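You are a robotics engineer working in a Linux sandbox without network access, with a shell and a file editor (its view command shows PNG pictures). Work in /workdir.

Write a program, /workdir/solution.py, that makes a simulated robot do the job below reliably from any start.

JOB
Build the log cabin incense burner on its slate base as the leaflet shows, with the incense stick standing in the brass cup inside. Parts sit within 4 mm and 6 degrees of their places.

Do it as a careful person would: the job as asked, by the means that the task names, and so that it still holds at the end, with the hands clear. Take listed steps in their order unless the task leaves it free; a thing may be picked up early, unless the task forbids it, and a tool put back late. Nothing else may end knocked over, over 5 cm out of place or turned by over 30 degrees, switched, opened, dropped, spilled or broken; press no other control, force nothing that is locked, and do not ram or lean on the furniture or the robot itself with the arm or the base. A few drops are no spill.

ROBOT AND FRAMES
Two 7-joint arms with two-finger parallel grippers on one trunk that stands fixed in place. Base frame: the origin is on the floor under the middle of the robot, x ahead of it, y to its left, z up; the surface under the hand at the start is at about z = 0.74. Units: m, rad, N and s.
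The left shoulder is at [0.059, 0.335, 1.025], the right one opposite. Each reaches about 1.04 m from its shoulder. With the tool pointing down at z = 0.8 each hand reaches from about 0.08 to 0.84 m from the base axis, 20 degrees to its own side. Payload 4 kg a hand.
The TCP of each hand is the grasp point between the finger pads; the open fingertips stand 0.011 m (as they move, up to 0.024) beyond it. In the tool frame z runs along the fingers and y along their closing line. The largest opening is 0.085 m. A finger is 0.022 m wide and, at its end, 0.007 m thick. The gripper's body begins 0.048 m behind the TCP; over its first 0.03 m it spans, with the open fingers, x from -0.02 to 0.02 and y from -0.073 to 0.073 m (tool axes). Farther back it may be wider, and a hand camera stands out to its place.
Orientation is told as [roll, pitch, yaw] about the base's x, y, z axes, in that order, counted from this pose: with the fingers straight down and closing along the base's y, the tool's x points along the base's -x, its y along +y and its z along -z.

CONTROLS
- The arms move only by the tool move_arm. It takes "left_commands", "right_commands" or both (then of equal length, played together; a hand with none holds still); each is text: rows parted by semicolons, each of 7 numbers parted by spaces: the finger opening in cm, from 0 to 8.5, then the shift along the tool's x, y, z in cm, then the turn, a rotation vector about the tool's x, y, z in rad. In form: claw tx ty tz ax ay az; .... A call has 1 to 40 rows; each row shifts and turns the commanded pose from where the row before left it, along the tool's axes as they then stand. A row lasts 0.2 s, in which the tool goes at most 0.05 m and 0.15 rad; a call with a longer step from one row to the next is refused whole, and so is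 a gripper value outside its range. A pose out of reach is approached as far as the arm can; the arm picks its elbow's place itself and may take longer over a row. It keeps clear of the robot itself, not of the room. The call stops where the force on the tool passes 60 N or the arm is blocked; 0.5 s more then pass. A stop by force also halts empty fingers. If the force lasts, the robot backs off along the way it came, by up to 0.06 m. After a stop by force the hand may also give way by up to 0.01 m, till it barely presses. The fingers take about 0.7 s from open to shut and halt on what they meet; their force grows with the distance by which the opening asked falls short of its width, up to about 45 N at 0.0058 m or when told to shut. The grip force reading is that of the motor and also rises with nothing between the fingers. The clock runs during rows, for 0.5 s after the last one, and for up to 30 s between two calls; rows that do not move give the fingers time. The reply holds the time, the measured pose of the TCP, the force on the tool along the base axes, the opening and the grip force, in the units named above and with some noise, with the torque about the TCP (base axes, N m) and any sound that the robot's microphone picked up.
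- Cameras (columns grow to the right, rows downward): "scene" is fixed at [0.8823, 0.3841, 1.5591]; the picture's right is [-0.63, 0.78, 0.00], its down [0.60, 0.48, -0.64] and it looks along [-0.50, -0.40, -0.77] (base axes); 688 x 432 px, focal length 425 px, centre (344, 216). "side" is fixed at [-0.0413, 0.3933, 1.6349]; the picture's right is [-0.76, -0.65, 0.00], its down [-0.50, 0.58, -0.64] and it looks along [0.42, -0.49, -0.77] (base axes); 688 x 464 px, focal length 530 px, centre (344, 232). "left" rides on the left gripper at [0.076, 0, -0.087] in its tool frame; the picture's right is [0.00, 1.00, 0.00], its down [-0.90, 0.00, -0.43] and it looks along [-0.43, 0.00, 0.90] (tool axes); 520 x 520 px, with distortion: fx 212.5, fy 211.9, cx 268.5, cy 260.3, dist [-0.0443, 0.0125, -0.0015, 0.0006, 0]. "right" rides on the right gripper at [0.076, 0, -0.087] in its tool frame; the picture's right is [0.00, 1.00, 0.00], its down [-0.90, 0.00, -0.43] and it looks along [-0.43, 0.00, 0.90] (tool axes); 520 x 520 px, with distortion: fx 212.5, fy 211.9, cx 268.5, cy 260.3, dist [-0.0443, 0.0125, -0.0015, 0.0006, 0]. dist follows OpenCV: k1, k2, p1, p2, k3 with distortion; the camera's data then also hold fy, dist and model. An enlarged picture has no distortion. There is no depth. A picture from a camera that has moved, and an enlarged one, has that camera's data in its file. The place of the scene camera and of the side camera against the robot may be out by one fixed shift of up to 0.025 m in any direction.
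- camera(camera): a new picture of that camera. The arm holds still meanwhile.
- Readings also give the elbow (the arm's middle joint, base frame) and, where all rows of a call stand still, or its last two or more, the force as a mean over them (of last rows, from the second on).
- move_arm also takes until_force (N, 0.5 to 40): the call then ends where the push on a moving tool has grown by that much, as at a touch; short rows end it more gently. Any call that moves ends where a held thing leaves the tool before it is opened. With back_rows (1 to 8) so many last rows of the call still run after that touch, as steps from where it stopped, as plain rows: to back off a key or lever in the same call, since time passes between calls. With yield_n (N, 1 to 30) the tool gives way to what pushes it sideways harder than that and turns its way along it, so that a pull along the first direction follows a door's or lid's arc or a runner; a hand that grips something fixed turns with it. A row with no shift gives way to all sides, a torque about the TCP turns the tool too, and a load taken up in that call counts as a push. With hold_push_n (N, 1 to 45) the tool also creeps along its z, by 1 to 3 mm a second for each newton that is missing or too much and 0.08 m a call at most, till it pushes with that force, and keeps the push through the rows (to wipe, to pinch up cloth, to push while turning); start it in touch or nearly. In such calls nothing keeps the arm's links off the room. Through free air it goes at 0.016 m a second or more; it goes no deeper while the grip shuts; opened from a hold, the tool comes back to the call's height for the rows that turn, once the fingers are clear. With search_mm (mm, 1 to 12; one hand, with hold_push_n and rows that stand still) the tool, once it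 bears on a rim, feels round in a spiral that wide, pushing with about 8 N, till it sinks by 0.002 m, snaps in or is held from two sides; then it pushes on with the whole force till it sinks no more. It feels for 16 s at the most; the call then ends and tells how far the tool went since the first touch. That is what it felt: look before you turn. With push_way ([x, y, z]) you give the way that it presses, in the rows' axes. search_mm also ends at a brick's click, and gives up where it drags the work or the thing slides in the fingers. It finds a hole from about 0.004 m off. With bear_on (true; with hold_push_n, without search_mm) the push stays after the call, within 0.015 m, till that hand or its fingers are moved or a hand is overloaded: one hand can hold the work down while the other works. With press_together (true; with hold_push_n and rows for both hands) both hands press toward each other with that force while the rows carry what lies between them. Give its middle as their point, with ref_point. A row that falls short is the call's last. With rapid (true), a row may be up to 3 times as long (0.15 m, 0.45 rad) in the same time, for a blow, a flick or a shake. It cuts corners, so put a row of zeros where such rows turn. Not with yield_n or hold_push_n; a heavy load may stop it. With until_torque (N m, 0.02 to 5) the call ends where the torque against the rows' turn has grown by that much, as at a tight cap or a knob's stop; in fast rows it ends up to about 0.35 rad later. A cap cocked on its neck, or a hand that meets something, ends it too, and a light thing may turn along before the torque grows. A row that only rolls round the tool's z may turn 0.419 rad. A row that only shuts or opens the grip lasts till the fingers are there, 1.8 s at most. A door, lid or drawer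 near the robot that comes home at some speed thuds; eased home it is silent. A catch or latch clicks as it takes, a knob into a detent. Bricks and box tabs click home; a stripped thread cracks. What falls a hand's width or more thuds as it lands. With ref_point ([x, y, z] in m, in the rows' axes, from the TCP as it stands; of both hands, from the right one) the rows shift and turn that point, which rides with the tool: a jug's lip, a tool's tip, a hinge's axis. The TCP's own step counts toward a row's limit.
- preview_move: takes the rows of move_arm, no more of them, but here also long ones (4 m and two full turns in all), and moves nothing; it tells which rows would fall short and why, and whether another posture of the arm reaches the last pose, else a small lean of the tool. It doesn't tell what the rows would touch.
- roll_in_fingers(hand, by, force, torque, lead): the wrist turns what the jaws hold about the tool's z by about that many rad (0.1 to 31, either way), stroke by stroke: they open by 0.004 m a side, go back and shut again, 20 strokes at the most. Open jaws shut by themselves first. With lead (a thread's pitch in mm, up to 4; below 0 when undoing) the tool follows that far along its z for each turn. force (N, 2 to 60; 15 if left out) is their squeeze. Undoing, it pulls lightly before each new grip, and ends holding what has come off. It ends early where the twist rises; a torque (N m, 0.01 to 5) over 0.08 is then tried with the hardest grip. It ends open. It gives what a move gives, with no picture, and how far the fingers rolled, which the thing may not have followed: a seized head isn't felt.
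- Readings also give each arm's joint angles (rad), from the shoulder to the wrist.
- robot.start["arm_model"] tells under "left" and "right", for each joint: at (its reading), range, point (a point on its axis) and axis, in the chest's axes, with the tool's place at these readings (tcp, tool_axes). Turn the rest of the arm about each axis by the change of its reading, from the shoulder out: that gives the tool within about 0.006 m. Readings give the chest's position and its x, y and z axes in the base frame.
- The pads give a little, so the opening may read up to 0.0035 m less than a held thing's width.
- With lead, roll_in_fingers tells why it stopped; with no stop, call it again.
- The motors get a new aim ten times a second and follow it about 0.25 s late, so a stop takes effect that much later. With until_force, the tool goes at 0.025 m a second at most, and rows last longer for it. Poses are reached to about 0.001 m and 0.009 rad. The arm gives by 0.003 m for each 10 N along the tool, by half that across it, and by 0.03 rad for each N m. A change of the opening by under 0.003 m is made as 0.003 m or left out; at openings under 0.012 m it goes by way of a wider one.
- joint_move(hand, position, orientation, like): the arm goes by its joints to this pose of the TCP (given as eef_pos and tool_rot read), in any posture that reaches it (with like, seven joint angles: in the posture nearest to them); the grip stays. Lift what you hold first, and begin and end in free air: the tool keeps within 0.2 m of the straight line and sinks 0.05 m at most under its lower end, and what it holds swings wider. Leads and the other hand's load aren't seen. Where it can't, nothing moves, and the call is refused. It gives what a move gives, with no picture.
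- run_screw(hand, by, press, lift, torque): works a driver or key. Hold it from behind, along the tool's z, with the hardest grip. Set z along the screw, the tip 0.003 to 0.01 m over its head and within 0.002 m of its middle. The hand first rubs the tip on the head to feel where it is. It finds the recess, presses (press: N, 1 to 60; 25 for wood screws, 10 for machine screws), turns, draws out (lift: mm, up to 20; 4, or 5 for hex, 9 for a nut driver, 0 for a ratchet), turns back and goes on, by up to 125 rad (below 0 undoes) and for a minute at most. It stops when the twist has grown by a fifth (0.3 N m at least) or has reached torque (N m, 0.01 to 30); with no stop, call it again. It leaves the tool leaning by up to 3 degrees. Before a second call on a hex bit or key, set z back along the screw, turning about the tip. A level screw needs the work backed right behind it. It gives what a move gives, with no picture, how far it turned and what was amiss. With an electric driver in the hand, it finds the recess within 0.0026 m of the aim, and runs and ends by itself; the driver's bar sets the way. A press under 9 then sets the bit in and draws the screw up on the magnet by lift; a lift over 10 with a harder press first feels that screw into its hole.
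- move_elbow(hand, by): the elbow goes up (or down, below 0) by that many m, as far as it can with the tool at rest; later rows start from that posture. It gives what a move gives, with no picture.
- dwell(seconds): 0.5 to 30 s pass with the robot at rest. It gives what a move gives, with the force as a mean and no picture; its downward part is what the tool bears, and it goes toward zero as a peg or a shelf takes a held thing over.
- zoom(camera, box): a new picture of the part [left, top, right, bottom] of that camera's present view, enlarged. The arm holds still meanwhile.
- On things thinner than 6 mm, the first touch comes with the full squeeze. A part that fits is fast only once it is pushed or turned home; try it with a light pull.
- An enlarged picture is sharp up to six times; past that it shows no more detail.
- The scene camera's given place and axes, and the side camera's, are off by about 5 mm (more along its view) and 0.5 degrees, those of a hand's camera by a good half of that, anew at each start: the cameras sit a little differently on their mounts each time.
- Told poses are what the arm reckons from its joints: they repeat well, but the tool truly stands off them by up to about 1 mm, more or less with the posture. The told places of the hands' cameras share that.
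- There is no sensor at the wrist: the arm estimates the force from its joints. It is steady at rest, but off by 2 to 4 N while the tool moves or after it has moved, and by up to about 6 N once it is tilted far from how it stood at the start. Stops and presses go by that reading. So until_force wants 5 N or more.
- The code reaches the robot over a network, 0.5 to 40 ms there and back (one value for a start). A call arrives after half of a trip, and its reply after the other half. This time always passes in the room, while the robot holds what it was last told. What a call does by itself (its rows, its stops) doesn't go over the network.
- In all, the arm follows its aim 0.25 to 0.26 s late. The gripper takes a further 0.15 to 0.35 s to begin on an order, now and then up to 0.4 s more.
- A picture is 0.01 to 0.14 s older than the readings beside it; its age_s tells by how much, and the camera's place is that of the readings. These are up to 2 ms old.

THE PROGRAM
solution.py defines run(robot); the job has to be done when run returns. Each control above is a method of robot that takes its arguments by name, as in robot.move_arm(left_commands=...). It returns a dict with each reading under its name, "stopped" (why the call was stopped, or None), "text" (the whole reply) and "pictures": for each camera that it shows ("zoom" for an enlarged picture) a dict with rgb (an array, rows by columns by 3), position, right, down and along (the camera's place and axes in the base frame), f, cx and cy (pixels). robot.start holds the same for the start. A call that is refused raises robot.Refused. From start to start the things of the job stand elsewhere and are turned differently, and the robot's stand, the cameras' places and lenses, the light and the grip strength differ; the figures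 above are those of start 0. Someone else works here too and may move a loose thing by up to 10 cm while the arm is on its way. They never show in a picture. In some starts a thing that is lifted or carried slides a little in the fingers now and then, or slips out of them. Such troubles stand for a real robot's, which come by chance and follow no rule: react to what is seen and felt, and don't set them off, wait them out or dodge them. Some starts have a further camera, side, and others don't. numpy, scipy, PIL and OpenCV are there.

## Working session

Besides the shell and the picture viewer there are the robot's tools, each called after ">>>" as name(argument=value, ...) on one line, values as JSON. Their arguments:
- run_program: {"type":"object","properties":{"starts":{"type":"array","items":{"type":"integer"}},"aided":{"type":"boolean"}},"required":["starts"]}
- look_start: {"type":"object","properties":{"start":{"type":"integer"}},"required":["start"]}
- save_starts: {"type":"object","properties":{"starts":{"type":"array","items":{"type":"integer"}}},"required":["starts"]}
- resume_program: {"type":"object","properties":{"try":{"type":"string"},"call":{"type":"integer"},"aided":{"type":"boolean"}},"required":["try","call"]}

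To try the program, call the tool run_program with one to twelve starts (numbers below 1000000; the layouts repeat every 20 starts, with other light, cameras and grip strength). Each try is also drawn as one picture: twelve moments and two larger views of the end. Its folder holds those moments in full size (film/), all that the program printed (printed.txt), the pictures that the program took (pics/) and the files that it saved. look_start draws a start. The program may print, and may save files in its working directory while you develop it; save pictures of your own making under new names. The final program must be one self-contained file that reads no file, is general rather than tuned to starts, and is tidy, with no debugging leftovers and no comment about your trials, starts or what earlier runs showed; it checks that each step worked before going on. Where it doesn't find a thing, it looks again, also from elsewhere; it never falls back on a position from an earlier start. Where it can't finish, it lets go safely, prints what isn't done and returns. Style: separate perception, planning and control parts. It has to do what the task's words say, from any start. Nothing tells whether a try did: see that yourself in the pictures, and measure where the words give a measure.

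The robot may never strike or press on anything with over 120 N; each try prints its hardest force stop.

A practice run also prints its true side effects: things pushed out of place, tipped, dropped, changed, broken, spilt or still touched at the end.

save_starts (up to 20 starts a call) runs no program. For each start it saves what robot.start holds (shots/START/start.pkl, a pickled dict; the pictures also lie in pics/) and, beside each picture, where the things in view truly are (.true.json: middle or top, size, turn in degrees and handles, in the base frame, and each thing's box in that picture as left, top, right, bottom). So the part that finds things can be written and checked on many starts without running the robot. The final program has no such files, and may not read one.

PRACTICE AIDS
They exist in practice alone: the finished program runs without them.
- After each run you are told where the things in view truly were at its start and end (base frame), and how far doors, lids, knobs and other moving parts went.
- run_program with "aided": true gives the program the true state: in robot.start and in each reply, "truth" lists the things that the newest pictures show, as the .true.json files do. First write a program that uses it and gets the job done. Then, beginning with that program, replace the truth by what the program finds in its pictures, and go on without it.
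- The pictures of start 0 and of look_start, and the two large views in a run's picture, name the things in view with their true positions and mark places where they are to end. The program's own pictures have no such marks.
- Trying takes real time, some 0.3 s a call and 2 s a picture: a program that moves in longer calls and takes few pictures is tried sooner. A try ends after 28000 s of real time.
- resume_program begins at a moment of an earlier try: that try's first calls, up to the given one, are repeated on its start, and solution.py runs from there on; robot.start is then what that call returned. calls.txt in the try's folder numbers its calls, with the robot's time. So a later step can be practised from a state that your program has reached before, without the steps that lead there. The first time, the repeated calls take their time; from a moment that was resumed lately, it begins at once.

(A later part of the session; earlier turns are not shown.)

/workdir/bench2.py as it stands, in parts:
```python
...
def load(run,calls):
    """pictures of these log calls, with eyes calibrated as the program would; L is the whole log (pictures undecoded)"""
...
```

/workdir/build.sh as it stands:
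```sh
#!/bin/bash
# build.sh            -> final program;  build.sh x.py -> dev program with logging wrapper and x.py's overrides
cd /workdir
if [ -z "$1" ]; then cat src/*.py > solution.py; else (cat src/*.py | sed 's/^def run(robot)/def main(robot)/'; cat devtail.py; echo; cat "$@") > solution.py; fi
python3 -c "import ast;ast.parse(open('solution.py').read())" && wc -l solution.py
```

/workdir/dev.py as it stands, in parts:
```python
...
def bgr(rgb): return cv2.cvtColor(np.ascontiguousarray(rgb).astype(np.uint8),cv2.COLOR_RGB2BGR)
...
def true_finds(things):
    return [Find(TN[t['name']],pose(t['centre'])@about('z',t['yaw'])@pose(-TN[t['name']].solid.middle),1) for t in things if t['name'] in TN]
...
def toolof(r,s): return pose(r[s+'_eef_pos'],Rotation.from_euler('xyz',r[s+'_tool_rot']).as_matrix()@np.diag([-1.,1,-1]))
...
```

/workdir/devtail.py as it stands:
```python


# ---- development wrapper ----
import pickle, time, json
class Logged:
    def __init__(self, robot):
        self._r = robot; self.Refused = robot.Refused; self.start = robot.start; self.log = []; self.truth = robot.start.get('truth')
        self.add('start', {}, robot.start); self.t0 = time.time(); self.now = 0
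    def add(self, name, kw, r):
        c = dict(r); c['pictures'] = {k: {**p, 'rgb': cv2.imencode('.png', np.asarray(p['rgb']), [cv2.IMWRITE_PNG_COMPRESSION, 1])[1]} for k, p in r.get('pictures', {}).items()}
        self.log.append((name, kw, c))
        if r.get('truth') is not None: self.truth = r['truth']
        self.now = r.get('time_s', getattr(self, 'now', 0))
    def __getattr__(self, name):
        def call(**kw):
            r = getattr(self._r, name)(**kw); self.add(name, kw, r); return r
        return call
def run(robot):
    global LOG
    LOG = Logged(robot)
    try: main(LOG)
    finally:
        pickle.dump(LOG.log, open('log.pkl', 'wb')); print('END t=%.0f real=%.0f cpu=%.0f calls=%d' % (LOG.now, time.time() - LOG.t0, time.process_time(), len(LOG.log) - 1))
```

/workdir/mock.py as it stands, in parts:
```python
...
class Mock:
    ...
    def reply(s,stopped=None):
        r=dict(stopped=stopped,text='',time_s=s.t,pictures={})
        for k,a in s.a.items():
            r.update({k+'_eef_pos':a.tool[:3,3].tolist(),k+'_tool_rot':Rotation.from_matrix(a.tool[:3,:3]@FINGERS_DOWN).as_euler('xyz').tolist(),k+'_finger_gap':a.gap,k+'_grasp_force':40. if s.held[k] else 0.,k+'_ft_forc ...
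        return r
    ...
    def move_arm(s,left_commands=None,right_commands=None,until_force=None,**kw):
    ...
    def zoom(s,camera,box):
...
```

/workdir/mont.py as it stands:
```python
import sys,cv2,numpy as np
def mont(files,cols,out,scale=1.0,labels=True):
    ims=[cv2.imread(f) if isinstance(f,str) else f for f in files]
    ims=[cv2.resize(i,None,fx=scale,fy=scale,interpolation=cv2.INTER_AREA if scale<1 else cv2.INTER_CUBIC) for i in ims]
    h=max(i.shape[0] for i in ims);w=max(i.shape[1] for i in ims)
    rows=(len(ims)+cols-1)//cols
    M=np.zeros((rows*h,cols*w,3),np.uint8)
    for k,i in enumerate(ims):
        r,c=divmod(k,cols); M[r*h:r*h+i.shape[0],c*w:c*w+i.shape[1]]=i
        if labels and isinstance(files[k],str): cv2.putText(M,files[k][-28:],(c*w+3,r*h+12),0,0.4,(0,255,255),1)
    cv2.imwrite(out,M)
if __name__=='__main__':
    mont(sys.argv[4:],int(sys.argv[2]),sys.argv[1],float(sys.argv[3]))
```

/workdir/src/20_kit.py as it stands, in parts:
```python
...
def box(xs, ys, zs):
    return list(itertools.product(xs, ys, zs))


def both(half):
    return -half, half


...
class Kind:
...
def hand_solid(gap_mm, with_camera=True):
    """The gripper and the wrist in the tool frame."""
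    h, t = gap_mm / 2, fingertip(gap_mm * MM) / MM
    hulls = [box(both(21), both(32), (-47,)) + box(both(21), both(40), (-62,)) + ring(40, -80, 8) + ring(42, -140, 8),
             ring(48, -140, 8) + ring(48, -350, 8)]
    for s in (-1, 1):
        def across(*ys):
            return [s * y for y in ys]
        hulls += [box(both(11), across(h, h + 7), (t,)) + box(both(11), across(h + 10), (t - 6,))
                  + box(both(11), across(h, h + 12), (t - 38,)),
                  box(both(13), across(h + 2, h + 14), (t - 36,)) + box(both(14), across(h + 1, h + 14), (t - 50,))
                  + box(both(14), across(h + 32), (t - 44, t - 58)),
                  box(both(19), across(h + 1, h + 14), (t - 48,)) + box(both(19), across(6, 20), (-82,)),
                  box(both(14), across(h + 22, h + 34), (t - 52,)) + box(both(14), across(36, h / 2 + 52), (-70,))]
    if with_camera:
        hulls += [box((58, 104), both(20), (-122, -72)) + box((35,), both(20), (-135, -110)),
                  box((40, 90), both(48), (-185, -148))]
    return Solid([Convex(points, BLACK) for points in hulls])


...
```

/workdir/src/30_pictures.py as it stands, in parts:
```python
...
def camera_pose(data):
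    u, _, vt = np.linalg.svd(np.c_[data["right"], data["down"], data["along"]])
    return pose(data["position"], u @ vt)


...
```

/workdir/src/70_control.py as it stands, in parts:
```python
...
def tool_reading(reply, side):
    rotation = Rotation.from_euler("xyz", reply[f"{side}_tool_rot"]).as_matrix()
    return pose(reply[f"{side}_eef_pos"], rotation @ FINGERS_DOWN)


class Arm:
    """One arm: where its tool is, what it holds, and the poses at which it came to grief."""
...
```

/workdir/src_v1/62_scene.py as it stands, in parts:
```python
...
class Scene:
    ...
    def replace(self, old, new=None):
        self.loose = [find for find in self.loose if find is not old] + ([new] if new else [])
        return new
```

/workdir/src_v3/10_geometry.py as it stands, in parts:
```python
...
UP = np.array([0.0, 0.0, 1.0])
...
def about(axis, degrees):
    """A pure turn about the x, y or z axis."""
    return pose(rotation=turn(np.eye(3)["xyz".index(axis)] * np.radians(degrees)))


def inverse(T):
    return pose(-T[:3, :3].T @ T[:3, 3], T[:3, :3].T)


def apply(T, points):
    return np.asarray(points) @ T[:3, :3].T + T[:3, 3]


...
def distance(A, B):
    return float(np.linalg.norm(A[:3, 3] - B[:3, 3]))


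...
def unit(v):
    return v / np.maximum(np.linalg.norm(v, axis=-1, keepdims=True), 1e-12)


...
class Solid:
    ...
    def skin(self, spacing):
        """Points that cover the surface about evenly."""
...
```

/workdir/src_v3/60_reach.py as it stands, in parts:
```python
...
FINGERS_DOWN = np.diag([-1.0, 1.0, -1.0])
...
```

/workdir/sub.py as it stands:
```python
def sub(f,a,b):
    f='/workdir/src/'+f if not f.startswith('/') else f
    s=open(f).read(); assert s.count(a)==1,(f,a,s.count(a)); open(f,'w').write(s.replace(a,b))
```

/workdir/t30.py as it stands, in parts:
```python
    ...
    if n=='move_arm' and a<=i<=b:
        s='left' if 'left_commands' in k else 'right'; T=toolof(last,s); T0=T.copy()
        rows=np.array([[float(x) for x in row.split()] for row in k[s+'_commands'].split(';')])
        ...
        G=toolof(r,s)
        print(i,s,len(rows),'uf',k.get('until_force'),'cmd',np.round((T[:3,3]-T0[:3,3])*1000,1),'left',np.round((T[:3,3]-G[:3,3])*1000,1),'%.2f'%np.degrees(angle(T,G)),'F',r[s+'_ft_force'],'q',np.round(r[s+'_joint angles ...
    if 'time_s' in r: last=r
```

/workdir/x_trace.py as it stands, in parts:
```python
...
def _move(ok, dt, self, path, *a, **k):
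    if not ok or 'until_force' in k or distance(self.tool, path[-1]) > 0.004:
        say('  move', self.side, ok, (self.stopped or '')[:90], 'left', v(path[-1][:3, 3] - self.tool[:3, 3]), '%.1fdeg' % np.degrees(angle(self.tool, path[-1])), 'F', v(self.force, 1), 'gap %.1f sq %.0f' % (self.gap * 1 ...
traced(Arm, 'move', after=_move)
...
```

```bash
cd /workdir && cat dev.py | head -40; cat bench2.py | head -30; cat show.py; sed -n '/#525 INSPECT/,/#530 TROUBLE/p' runs/014_start21/trace.txt | cut -c1-200;  sed -n '/#545 INSPECT/,/#551 TROUBLE/p' runs/014_start21/trace.txt | cut -c1-200; sed -n '/#54 INSPECT/,/#59 TROUBLE/p' runs/014_start27/trace.txt | cut -c1-200
```

```text
import glob,pickle,sys,json,time
exec(''.join(open(f).read() for f in sorted(glob.glob('/workdir/src/*.py'))))
from mont import mont
def bgr(rgb): return cv2.cvtColor(np.ascontiguousarray(rgb).astype(np.uint8),cv2.COLOR_RGB2BGR)
TN={'slate base':BASE,'incense stick':STICK,'short notched log':SHORT_LOG,'long notched log':LONG_LOG,'cabin gable':GABLE,'cabin doorway':DOORWAY,'cabin roof':ROOF,'stone chimney':CHIMNEY,'log cabin leaflet':LEAFLET}
def true_finds(things):
    return [Find(TN[t['name']],pose(t['centre'])@about('z',t['yaw'])@pose(-TN[t['name']].solid.middle),1) for t in things if t['name'] in TN]
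def pose_err(kind,A,B):
    return min((distance(A@S@pose(kind.solid.middle),B@pose(kind.solid.middle))*1000+(0 if kind is STICK else angle(A@S,B)*57.3),distance(A@S@pose(kind.solid.middle),B@pose(kind.solid.middle))*1000,0 if kind is STICK else angle(A@S,B)*57.3) for S in kind.symmetries)[1:]
def toolof(r,s): return pose(r[s+'_eef_pos'],Rotation.from_euler('xyz',r[s+'_tool_rot']).as_matrix()@np.diag([-1.,1,-1]))
def log_pictures(L):
    st=L[0][2]; eyes={s:Eye(st['pictures'][s],toolof(st,s)) for s in('left','right')}; out=[]; last=st
    for n,k,r in L:
        if 'time_s' in r: last=r
        if n=='zoom' and k['camera'] in eyes:
            p=Picture(r['pictures']['zoom'],eyes[k['camera']],last[k['camera']+'_finger_gap']); p.side=k['camera']; p.truth=r.get('truth'); p.t=last['time_s']; out.append(p)
    return eyes,out
def draw(p,bodies,col=(0,255,255)):
    im=bgr(p.rgb).copy()
    for b in bodies:
        try: px=outline(p,[b],[o for o in bodies if o is not b],900)[1]
        except Exception as e: continue
        for u,v in px: cv2.circle(im,(int(u),int(v)),0,col,-1)
    return im
def all_true(i):
    seen={}
    for f in sorted(glob.glob(f'/workdir/shots/{i}/pics/*.true.json')):
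        for t in json.load(open(f))['things']: seen[(t['name'],tuple(t['centre']))]=t
    return list(seen.values())
def load_log(run,last=None):
    L=pickle.load(open(glob.glob(f'/workdir/runs/{run}*/log.pkl')[0] if not run.endswith('pkl') else run,'rb'))[:last]
    for _,_,r in L:
        for p in r['pictures'].values(): p['rgb']=cv2.imdecode(p['rgb'],1)
    return L
np.set_printoptions(linewidth=200,suppress=True)
def log_truth(L):
    seen={}
    for _,_,r in L:
        for t in r.get('truth') or []: seen[(t['name'],tuple(t['centre']))]=t
    return true_finds(seen.values())
from dev import *
def load(run,calls):
    """pictures of these log calls, with eyes calibrated as the program would; L is the whole log (pictures undecoded)"""
    L=pickle.load(open(f'runs/{run}/log.pkl','rb')); st=L[0][2]
    eyes={s:Eye(st['pictures'][s],toolof(st,s)) for s in('left','right')}; P={}; seen={}
    for i,(n,k,r) in enumerate(L):
        if 'time_s' in r: last=r
        if i<=31:
            for t in r.get('truth') or []: seen[(t['name'],tuple(t['centre']))]=t
        if n=='zoom':
            s=k['camera']; d=r['pictures']['zoom']; eyes[s].compare(d,toolof(last,s))
            if i<=31 or i in calls:
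                P[i]=p=Picture({**d,'rgb':cv2.imdecode(d['rgb'],1)},eyes[s],last[s+'_finger_gap']); p.side=s; p.call=i; p.truth=r.get('truth')
    truth=true_finds(seen.values()); tb=[t for t in truth if t.kind is BASE][0].pose; W=[]
    for s,e in eyes.items():
        mine=[p for p in P.values() if p.side==s][:7]; e.white=table_colour(mine[0])
        f=fit_shape(mine[:4],BASE.shape,tb,eye=e,reaches=(14,7,3,1.5,1.2)); W+=[mine[0]]+mine[4:]
    tab=Volume(W,WORK_AREA,[t for t in truth if t.kind is LEAFLET]).table_outline()
    for e in eyes.values(): e.table=tab
    return L,P,W,truth,Find(BASE,f.pose)
"""show.py RUN call call ... -> /tmp/m.png montage of zoom pictures, by index in log.pkl"""
import sys,cv2,numpy as np,pickle
L=pickle.load(open(f'/workdir/runs/{sys.argv[1]}/log.pkl','rb')); ims=[]
for c in sys.argv[2:]:
    c=int(c)
    while 'zoom' not in L[c][2]['pictures']: c-=1
    im=cv2.imdecode(L[c][2]['pictures']['zoom']['rgb'],1)[...,::-1]
    im=cv2.resize(im,(400,400),interpolation=cv2.INTER_AREA); cv2.putText(im,str(c),(5,18),0,0.6,(0,0,255),2); ims.append(im)
while len(ims)%3 and len(ims)>3: ims.append(np.zeros_like(ims[0]))
cv2.imwrite('/tmp/m.png',np.vstack([np.hstack(ims[i:i+3]) for i in range(0,len(ims),3)]))
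 814.3 #525 INSPECT 3s True chimney 0.98 [447 -15 758] r0; TRUE stone [448 -15 757] y-100.0 t0
 814.3 #525 reviewed 6s built 13 missing []
 814.3 #525 PICK 0s right chimney 0.98 [447 -15 758] r0; of 48 z [-0.00 -0.00 -1.00] open 46 cost 1.3
 823.0 #527    fit fit_with_ret chimney s0.97 n310 d [-0.2 0.2 -0.5] [-0.0 -0.0 0.5]
 824.6 #529    fit fit_with_ret chimney s0.94 n487 d [0.5 -0.1 -0.6] [-0.0 -0.0 -0.2]
 825.7 #530   move right False stopped in row 2 (right hand): the force on the tool changed by as much as was asked; the  left [0.2 -0.4 -35.3] 0.5deg F [-1.6 0.8 3.5] gap 45.9 sq 0
 825.7 #530 TROUBLE the right hand did not get to where it was sent [447 -14 806] 34.4s after grasp ['stopped in row 2 (right hand): the force on the tool changed by as muc']
 845.6 #545 INSPECT 3s True chimney 0.99 [447 -15 758] r0; TRUE stone [448 -15 757] y-100.0 t0
 845.6 #545 reviewed 6s built 13 missing []
 845.6 #545 PICK 0s left chimney 0.99 [447 -15 758] r0; of 48 z [0.00 -0.00 -1.00] open 46 cost 2.1
 861.2 #548    fit fit_with_ret chimney s0.98 n371 d [-0.2 -0.6 -0.6] [-0.0 -0.0 -0.3]
 862.6 #550    fit fit_with_ret chimney s0.96 n498 d [0.5 -0.0 -0.6] [-0.0 -0.0 0.1]
 863.8 #551   move left False stopped in row 2 (left hand): the force on the tool changed by as much as was asked; the c left [0.7 0.5 -34.5] 0.7deg F [-3.7 0.2 3.3] gap 45.9 sq 0
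 863.8 #551 TROUBLE the left hand did not get to where it was sent [447 -16 805] 72.5s after grasp ['stopped in row 2 (left hand): the force on the tool changed by as much']
  93.6 #54 INSPECT 1s True incense stick 0.97 [402 -1 748] r1 up[-0.00 1.00 0.00]; TRUE incense [403 -1 747] y124.0 t90
  93.6 #54 reviewed 3s built 0 missing [] incense stick 0.97 [402 -1 748] r1 up[-0.00 1.00 0.00];
  93.6 #54 PICK 0s none 240
  93.6 #54 PICK 3s none 23040
  93.6 #54 PICK 53s none 7680
  93.6 #54 PICK 4s left incense stick 0.97 [402 -1 748] r1 up[-0.00 1.00 0.00]; of 23040 z [0.06 -0.09 -0.99] open 38 cost 5.2
 126.1 #56    fit fit_with_ret incense stick s0.93 n103 d [0.3 0.2 -0.0] [-0.0 0.0 0.1]
 127.5 #58    fit fit_with_ret incense stick s0.84 n149 d [-0.1 0.4 0.0] [-0.0 0.0 -0.2]
 128.8 #59   move left False stopped in row 2 (left hand): the force on the tool changed by as much as was asked; the c left [-0.1 0.3 -12.5] 0.5deg F [-0.2 -0.8 -0.7] gap 37.6 sq 0
 128.8 #59 TROUBLE the left hand did not get to where it was sent [401 1 779] 56.6s after grasp ['stopped in row 2 (left hand): the force on the tool changed by as much']
```

```bash
cd /workdir && cat > t36.py <<'E'
from dev import *
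def report(run,calls,finds):
    L=pickle.load(open(f'runs/{run}/log.pkl','rb'))
    for c in calls:
        n,k,r=L[c]; side='left' if 'left_commands' in k else 'right'; T=toolof(r,side); gap=r[side+'_finger_gap']
        print(c,side,np.round(T[:3,3],4),'x',np.round(T[:3,0],2),'z',np.round(T[:3,2],2),'gap',gap,r[side+'_ft_force'],r[side+'_wrist_torque']); print(r['text'][:330].replace('\n',' | '))
        H=hand_solid(round(gap*1000))
        for f in finds:
            pts=apply(inverse(T)@f.pose,f.kind.solid.skin(0.002))
            h=(np.tensordot(pts,H.planes[...,:3],(1,2))+H.planes[...,3]).max(2)
            for j in np.argsort(h.min(0))[:3]:
                i=h[:,j].argmin()
                if h[i,j]<0.03: print('   ',f.kind.name,'piece',j,'gap %.1f'%(h[i,j]*1000),'at tool',np.round(pts[i]*1000))
tf=lambda n,c,y: true_finds([dict(name=n,centre=c,yaw=y)])[0]
report('014_start21',[530,551],[tf('cabin roof',[0.597,-0.006,0.861],-170),tf('stone chimney',[.448,-.015,.757],-100)])
report('014_start27',[59],[tf('cabin doorway',[0.377,0.021,0.768],70),tf('slate base',[0.557,-0.069,0.754],5)])
E
python3 t36.py; python3 show.py 014_start21 529 550; cp /tmp/m.png /tmp/m0.png;  python3 show.py 014_start27 56 58 64; python3 -c "
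import cv2,numpy as np
a=cv2.imread('/tmp/m0.png');b=cv2.imread('/tmp/m.png');cv2.imwrite('/tmp/m.png',np.vstack([np.hstack([a,np.zeros((400,400,3),np.uint8)]),b]))"
```

```text
bash:  5388 Killed                     python3 t36.py
```

View /tmp/m.png

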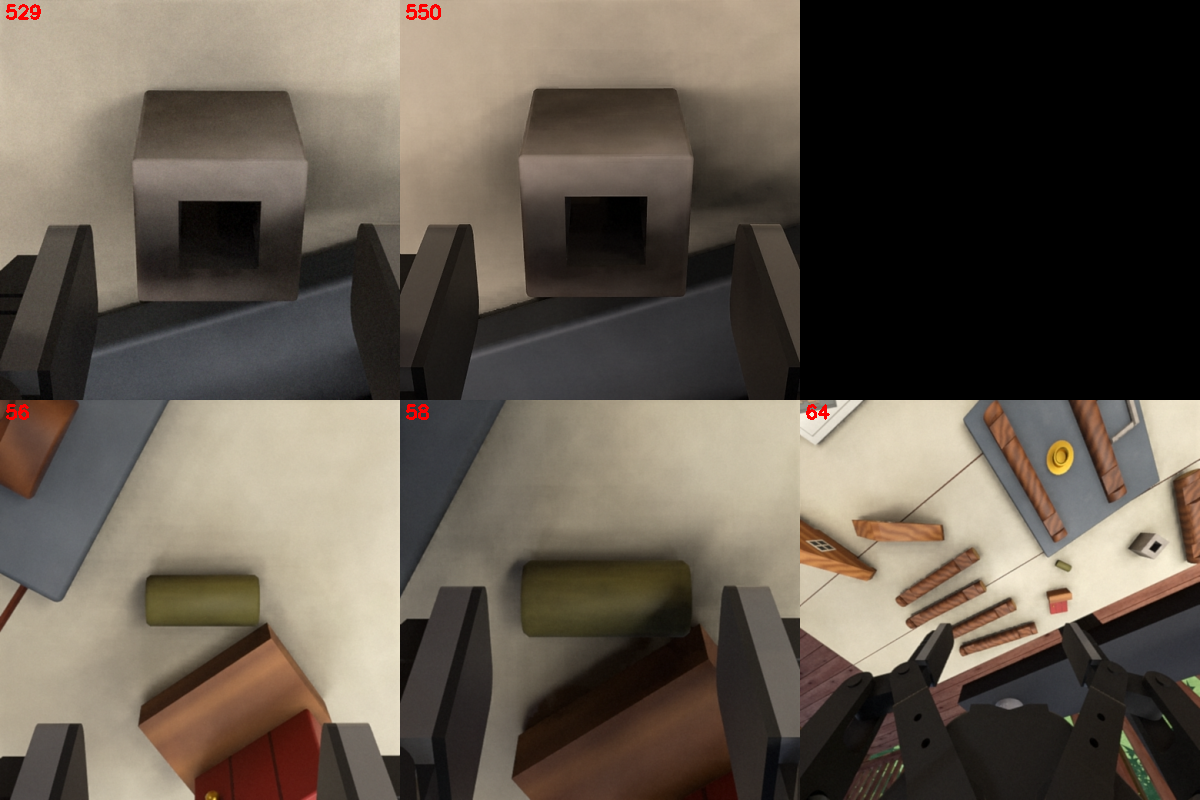

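```bash
cd /workdir && sed -i 's/f.kind.solid.skin(0.002))/f.kind.solid.skin(0.004)); pts=pts[np.linalg.norm(pts,axis=1)<0.2].astype(np.float32)/' t36.py && python3 t36.py
```

```text
530 right [ 0.4477 -0.0142  0.8059] x [-0.98  0.17 -0.01] z [ 0.01 -0.   -1.  ] gap 0.0459 [-1.6, 0.8, 3.5] [-0.22, -0.18, 0.03]
time_s: 825.7 | left_eef_pos: [0.3799, 0.5676, 1.0509] | left_tool_rot: [0.002, -0.001, -2.166] | left_ft_force: [-2.1, -2.3, 1.0] | left_wrist_torque: [0.35, -0.29, -0.18] | left_finger_gap: 0.0848 | left_grasp_force: 0.0 | left_joint angles: [-0.822, 0.236, -0.229, 1.58, 0.052, 1.333, -0.387] | left_elbow: [0.1219, 0.405, 1.434] | right_eef_pos
    roof piece 0 gap 6.6 at tool [-46.   3. -80.]
    roof piece 7 gap 9.2 at tool [-23.  64. -25.]
    roof piece 9 gap 9.2 at tool [-23.  64. -25.]
    chimney piece 6 gap 10.7 at tool [16. 15. 32.]
    chimney piece 2 gap 10.7 at tool [ 16. -17.  32.]
551 left [ 0.4474 -0.0152  0.8049] x [-0.98  0.18 -0.01] z [ 0.01 -0.   -1.  ] gap 0.0459 [-3.7, 0.2, 3.3] [0.15, -0.55, 0.08]
time_s: 863.8 | left_eef_pos: [0.4474, -0.0152, 0.8049] | left_tool_rot: [0.0, -0.014, -0.176] | left_ft_force: [-3.7, 0.2, 3.3] | left_wrist_torque: [0.15, -0.55, 0.08] | left_finger_gap: 0.0459 | left_grasp_force: 0.1 | left_joint angles: [0.204, 1.014, -0.998, 1.555, 0.942, 1.098, 1.878] | left_elbow: [0.4088, 0.266, 1.2519] | right_eef_pos: [
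    roof piece 0 gap 7.4 at tool [-47.   4. -81.]
    roof piece 9 gap 9.4 at tool [-23.  65. -26.]
    roof piece 7 gap 10.0 at tool [-23.  65. -26.]
    chimney piece 6 gap 9.6 at tool [16. 16. 31.]
    chimney piece 2 gap 9.6 at tool [ 16. -16.  31.]
59 left [0.4027 0.0007 0.7776] x [ 0.57 -0.82  0.1 ] z [ 0.06 -0.08 -1.  ] gap 0.0376 [-0.2, -0.8, -0.7] [0.13, 0.06, 0.06]
time_s: 128.8 | left_eef_pos: [0.4027, 0.0007, 0.7776] | left_tool_rot: [-0.004, 0.099, 2.175] | left_ft_force: [-0.2, -0.8, -0.7] | left_wrist_torque: [0.13, 0.06, 0.06] | left_finger_gap: 0.0376 | left_grasp_force: 0.0 | left_joint angles: [0.602, 0.716, -0.222, 1.848, 0.265, 0.504, -0.023] | left_elbow: [0.29, 0.179, 1.3429] | right_eef_pos: [
    doorway piece 6 gap 0.0 at tool [-9. 19. 22.]
    doorway piece 8 gap 5.0 at tool [-24.  29. -21.]
    doorway piece 7 gap 10.3 at tool [-24.  29. -21.]
    slate base piece 2 gap 3.8 at tool [ 15. -29.  24.]
    slate base piece 3 gap 27.4 at tool [ 37. -37.  13.]
```

```bash
cd /workdir && cat body.py | head -30; ls runs/014_start21/ runs/014_start21/film | head -40; ls start0/pics
```

```text
def run(robot):
    R=Arm(robot,'right');L=Arm(robot,'left')
    out=[]
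    def snap(arm,name,P,zs):
        arm.last=robot.dwell(seconds=0.5)
        for off,rad in zs:
            z=zoom_at(robot,arm,np.array(P)+off,rad); out.append((name,z,arm.last[arm.side+'_eef_pos'],arm.last[arm.side+'_tool_rot']))
    def look(arm,name,P,yaw,tilt,dist,zs):
        p,Rt=view_pose(P,np.radians(yaw),np.radians(tilt),dist)
        arm.go(p,Rt); snap(arm,name,P,zs)
    o=np.zeros(3)
    for c in ('8.5 -45 0 20 0 0 0','8.5 0 0 0 0 0 2;8.5 0 0 0 0 0 2','8.5 0 -45 0 0 0 0','8.5 -10 0 20 0 0 0;8.5 -23 8 4 0 0 0;8.5 -2 0 0 0 0 0;8.5 -2 0 0 0 0 0;8.5 20 0 0 0 0 0','8.5 0 -85 0 0 0 0'):
        r=robot.preview_move(left_commands=c); print(c,'->',r['text'])
    P=[0.614,0.242,0.772]; zs=[(o,0.085),(np.array([0.012,0.05,-0.015]),0.03),(np.array([-0.012,-0.05,-0.015]),0.03)]
    look(L,'gable',P,77,0,0.2,zs)
    look(L,'gable',P,77,45,0.22,zs[:1])
    look(L,'gable',P,167,0,0.2,zs[:1])
    p=np.array([0.70,0.28,0.86]); L.go(p-[0.076,0,0],down(np.radians(167))); snap(L,'gable',P,zs)
    L.go([0.5,0.25,0.95],down(np.radians(90)))
    P=[0.535,0.234,0.772]; zs=[(o,0.085),(np.array([-0.005,0.05,-0.015]),0.03),(np.array([0.005,-0.05,-0.015]),0.03)]
    look(L,'gable',P,5,0,0.2,zs[:1])
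    look(L,'gable',P,5,45,0.25,zs[:1])
    look(L,'gable',P,35,62,0.22,zs)
    P=[0.272,0.312,0.753]; zs=[(o,0.11),(np.array([-0.014,0.07,0]),0.03),(np.array([0.014,-0.07,0]),0.03)]
    look(L,'long',P,11,0,0.2,zs)
    look(L,'long',P,101,0,0.2,zs)
    # fingers of the right hand seen by the left camera
    P=np.array([0.42,-0.08,0.93])
    R.go(P,down(np.radians(-90)),g=8.5)
    look(L,'fing',P+[0,0,0.04],-90+360-180-180+180,0,0.2,[]) if False else None
runs/014_start21/:
calls.txt
film
film.png
log.pkl
pics
printed.txt
solution.py
trace.txt

runs/014_start21/film:
00_0s.png
01_30s.png
02_81s.png
03_105s.png
04_148s.png
05_209s.png
06_273s.png
07_389s.png
08_487s.png
09_613s.png
10_844s.png
11_927s.png
000_left.json
000_left.png
000_right.json
000_right.png
000_scene.json
000_scene.png
000_side.json
000_side.png
```

```bash
cd /workdir && cat > x_hand.py <<'E'
def main(robot):
    cam = robot.start['pictures']['scene']; C = camera_pose(cam); out = []
    P = np.array([0.56, 0.16, 1.08]); view = unit(P - C[:3, 3])
    z = unit(-UP - view * (-UP @ view))
    arm = Arm(robot, 'left')
    for deg in (0, 45, 90, 180):
        x = np.cross(view, z); R = np.c_[x, view, z] @ about('z', deg)[:3, :3]
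        tcp = P + 0.08 * z
        try: r = robot.joint_move(hand='left', position=tcp.tolist(), orientation=Rotation.from_matrix(R @ FINGERS_DOWN).as_euler('xyz').tolist())
        except robot.Refused as e: print(deg, e); continue
        r = robot.move_arm(left_commands='4.6 0 0 0 0 0 0')
        l = apply(inverse(C), P); u = l[:2] / l[2] * cam['f'] + [cam['cx'], cam['cy']]; h = 0.15 / l[2] * cam['f']
        d = robot.zoom(camera='scene', box=[int(u[0] - h), int(u[1] - h), int(u[0] + h), int(u[1] + h)])['pictures']['zoom']
        out.append((d, tool_reading(r, 'left'), r['left_finger_gap']))
    pickle.dump(out, open('hand.pkl', 'wb'))
E
./build.sh x_hand.py
```

```text
2070 solution.py
```

>>> run_program(starts=[0], aided=true)

```text
start 0: the program ran to its end; ended at 26 s after 12 calls; force stops 0; side effects: none; picture: runs/015_start0/film.png
truly, at the start (base frame, m): slate base middle [0.531, -0.054, 0.754], turned -95.0 degrees; incense stick middle [0.321, -0.001, 0.755], turned 43.0 degrees; short notched log middle [0.254, -0.284, 0.753], turned -74.0 degrees; long notched log middle [0.272, 0.312, 0.753], turned -79.0 degrees; short notched log middle [0.376, -0.32, 0.753], turned 35.0 degrees; long notched log middle [0.35, 0.298, 0.753], turned -84.0 degrees; short notched log middle [0.468, -0.514, 0.753], turned 17.0 degrees; long notched log middle [0.414, 0.238, 0.753], turned -91.0 degrees; short notched log middle [0.319, -0.121, 0.753], turned -2.0 degrees; long notched log middle [0.463, 0.228, 0.753], turned -93.0 degrees; cabin gable middle [0.535, 0.234, 0.772], turned -85.0 degrees; cabin gable middle [0.614, 0.242, 0.772], turned -103.0 degrees; cabin doorway middle [0.359, 0.109, 0.768], turned 119.0 degrees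; cabin roof middle [0.572, -0.286, 0.786], turned -178.0 degrees; stone chimney middle [0.249, 0.051, 0.757], turned 133.0 degrees; log cabin leaflet middle [0.799, -0.04, 0.873], turned -90.0 degrees
truly, at the end (base frame, m): slate base middle [0.531, -0.054, 0.754], turned -95.0 degrees; incense stick middle [0.321, -0.001, 0.755], turned 43.0 degrees; short notched log middle [0.254, -0.284, 0.753], turned -74.0 degrees; long notched log middle [0.272, 0.312, 0.753], turned -79.0 degrees; short notched log middle [0.376, -0.32, 0.753], turned 35.0 degrees; long notched log middle [0.35, 0.298, 0.753], turned -84.0 degrees; short notched log middle [0.468, -0.514, 0.753], turned 17.0 degrees; long notched log middle [0.414, 0.238, 0.753], turned -91.0 degrees; short notched log middle [0.319, -0.121, 0.753], turned -2.0 degrees; long notched log middle [0.463, 0.228, 0.753], turned -93.0 degrees; cabin gable middle [0.535, 0.234, 0.772], turned -85.0 degrees; cabin gable middle [0.614, 0.242, 0.772], turned -103.0 degrees; cabin doorway middle [0.359, 0.109, 0.768], turned 119.0 degrees; cabin roof middle [0.572, -0.286, 0.786], turned -178.0 degrees; stone chimney middle [0.249, 0.051, 0.757], turned 133.0 degrees; log cabin leaflet middle [0.799, -0.04, 0.873], turned -90.0 degrees
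END t=26 real=23 cpu=1 calls=12
```

```bash
cd /workdir && cat > t37.py <<'E'
from dev import *
out=pickle.load(open('runs/015_start0/hand.pkl','rb')); ims=[]
sh=np.array(eval(sys.argv[1])) if len(sys.argv)>1 else np.zeros(2)
for d,T,gap in out[:4:1]:
    C=camera_pose(d); im=bgr(d['rgb']); k=600/im.shape[0]; im=cv2.resize(im,None,fx=k,fy=k,interpolation=cv2.INTER_CUBIC)
    im=(255*(im/255.)**0.6).astype(np.uint8)
    for p in hand_solid(round(gap*1000)).pieces:
        l=apply(inverse(C)@T,p.points); u=(l[:,:2]/l[:,2:]*d['f']+[d['cx'],d['cy']])*k+sh
        cv2.polylines(im,[cv2.convexHull(u.astype(np.int32))],True,(0,255,255),1)
    ims.append(im[:,im.shape[1]//2-300:im.shape[1]//2+300]); print(im.shape, distance(C,T)/d['f']/k*1000,'mm/px')
cv2.imwrite('/tmp/m.png',np.vstack([np.hstack(ims[:2]),np.hstack(ims[2:4])]))
E
python3 t37.py
```

```text
(600, 956, 3) 0.504341110877835 mm/px
(600, 956, 3) 0.5041355246019701 mm/px
(600, 956, 3) 0.5041557641338127 mm/px
(600, 956, 3) 0.5046340618705796 mm/px
```

View /tmp/m.png

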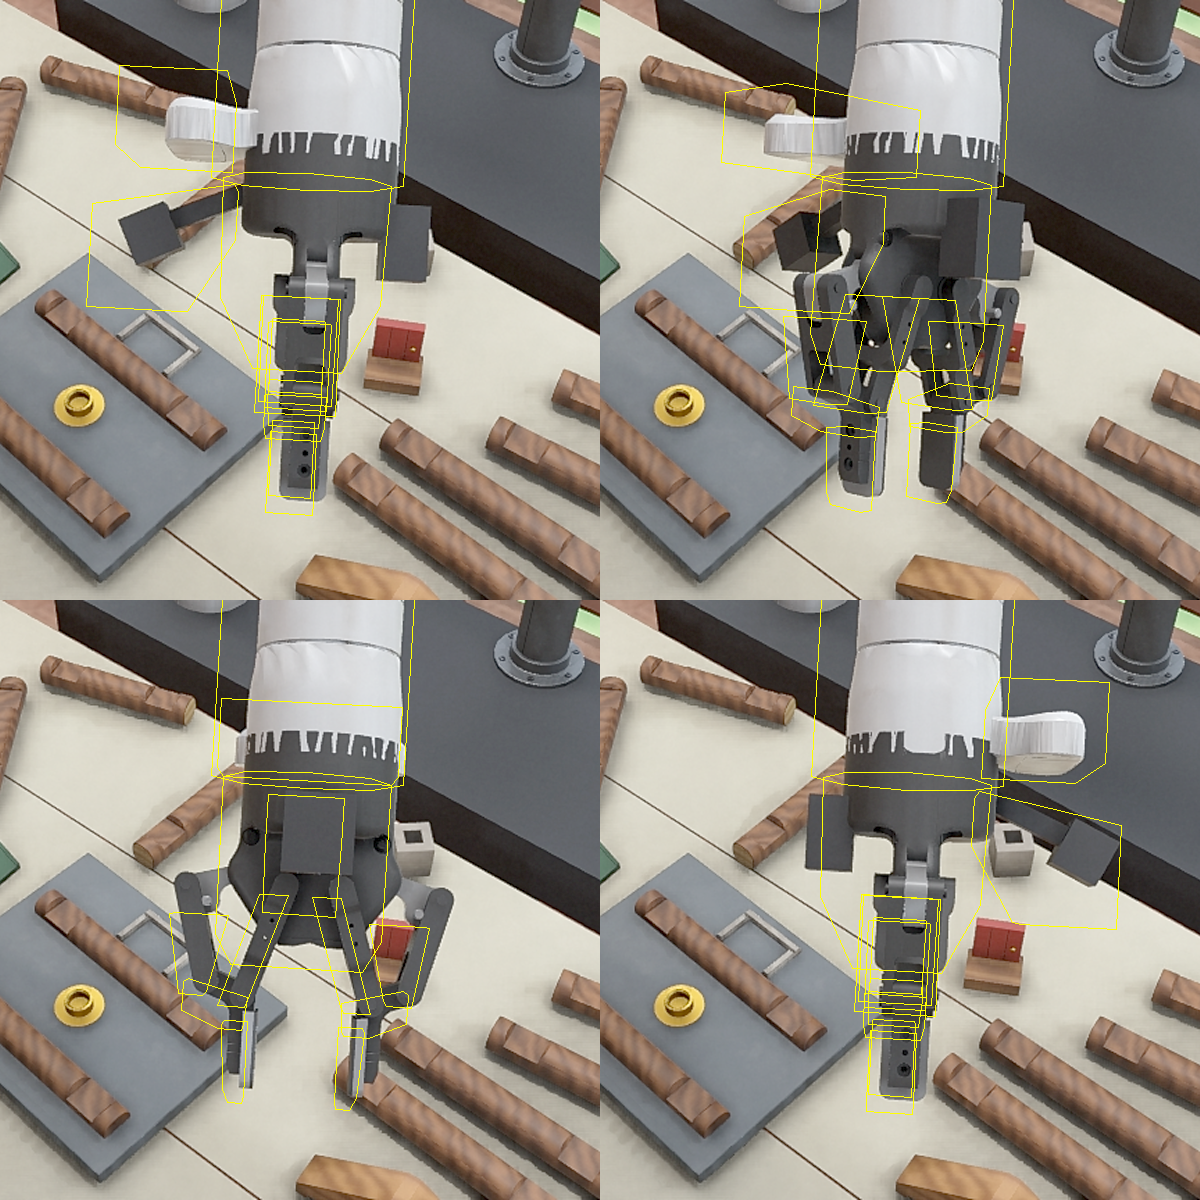

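```bash
cd /workdir && python3 - <<'E'
from sub import sub
sub('20_kit.py',"""box(both(14), across(h + 22, h + 34), (t - 52,)) + box(both(14), across(36, h / 2 + 52), (-70,))]""","""box(both(14), across(h + 22, h + 34), (t - 52,)) + box(both(14), across(36, h / 2 + 58), (-78, -92))]""")
sub('20_kit.py',"""                  box((40, 90), both(48), (-185, -148))]""","""                  box((40, 90), both(48), (-185, -148)), box((-60, -30), both(19), (-132, -86))]""")
E
python3 t37.py "[13,-15]"; python3 -c "
import cv2;a=cv2.imread('/tmp/m.png');import numpy as np;cv2.imwrite('/tmp/m.png',np.hstack([a[:600,80:480],a[600:,110:510]]))"
```

```text
(600, 956, 3) 0.504341110877835 mm/px
(600, 956, 3) 0.5041355246019701 mm/px
(600, 956, 3) 0.5041557641338127 mm/px
(600, 956, 3) 0.5046340618705796 mm/px
```

View /tmp/m.png

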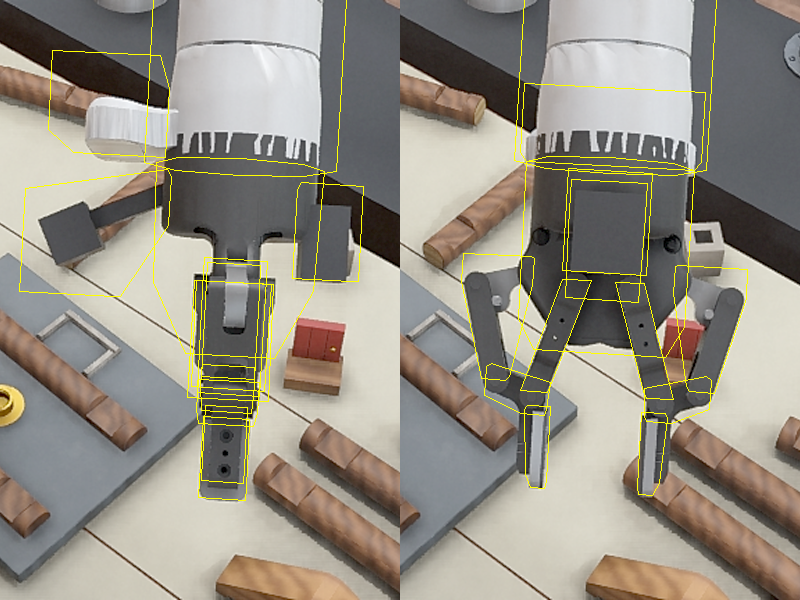

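```bash
cd /workdir && python3 - <<'E'
from dev import *
out=pickle.load(open('runs/015_start0/hand.pkl','rb')); ims=[]
for (d,T,gap),(x0,y0) in zip((out[2],out[0]),((178+200,370),(178+200,370))):
    C=camera_pose(d); im=bgr(d['rgb']); k=600/im.shape[0]*3.5; im=cv2.resize(im,None,fx=k,fy=k,interpolation=cv2.INTER_CUBIC); im=(255*(im/255.)**0.6).astype(np.uint8)
    for p in [hand_solid(round(gap*1000)).pieces[j] for j in (2,3,6,7)]:
        l=apply(inverse(C)@T,p.points); u=(l[:,:2]/l[:,2:]*d['f']+[d['cx'],d['cy']])*k+np.array([13,-15])*3.5
        cv2.polylines(im,[cv2.convexHull(u.astype(np.int32))],True,(0,255,255),1)
    ims.append(im[int(y0*3.5):int(y0*3.5)+480,int(x0*3.5):int(x0*3.5)+700]); print(gap)
cv2.imwrite('/tmp/m.png',np.hstack([ims[0],ims[1][:,230:520]]))
E
```

```text
0.0465
0.0465
```

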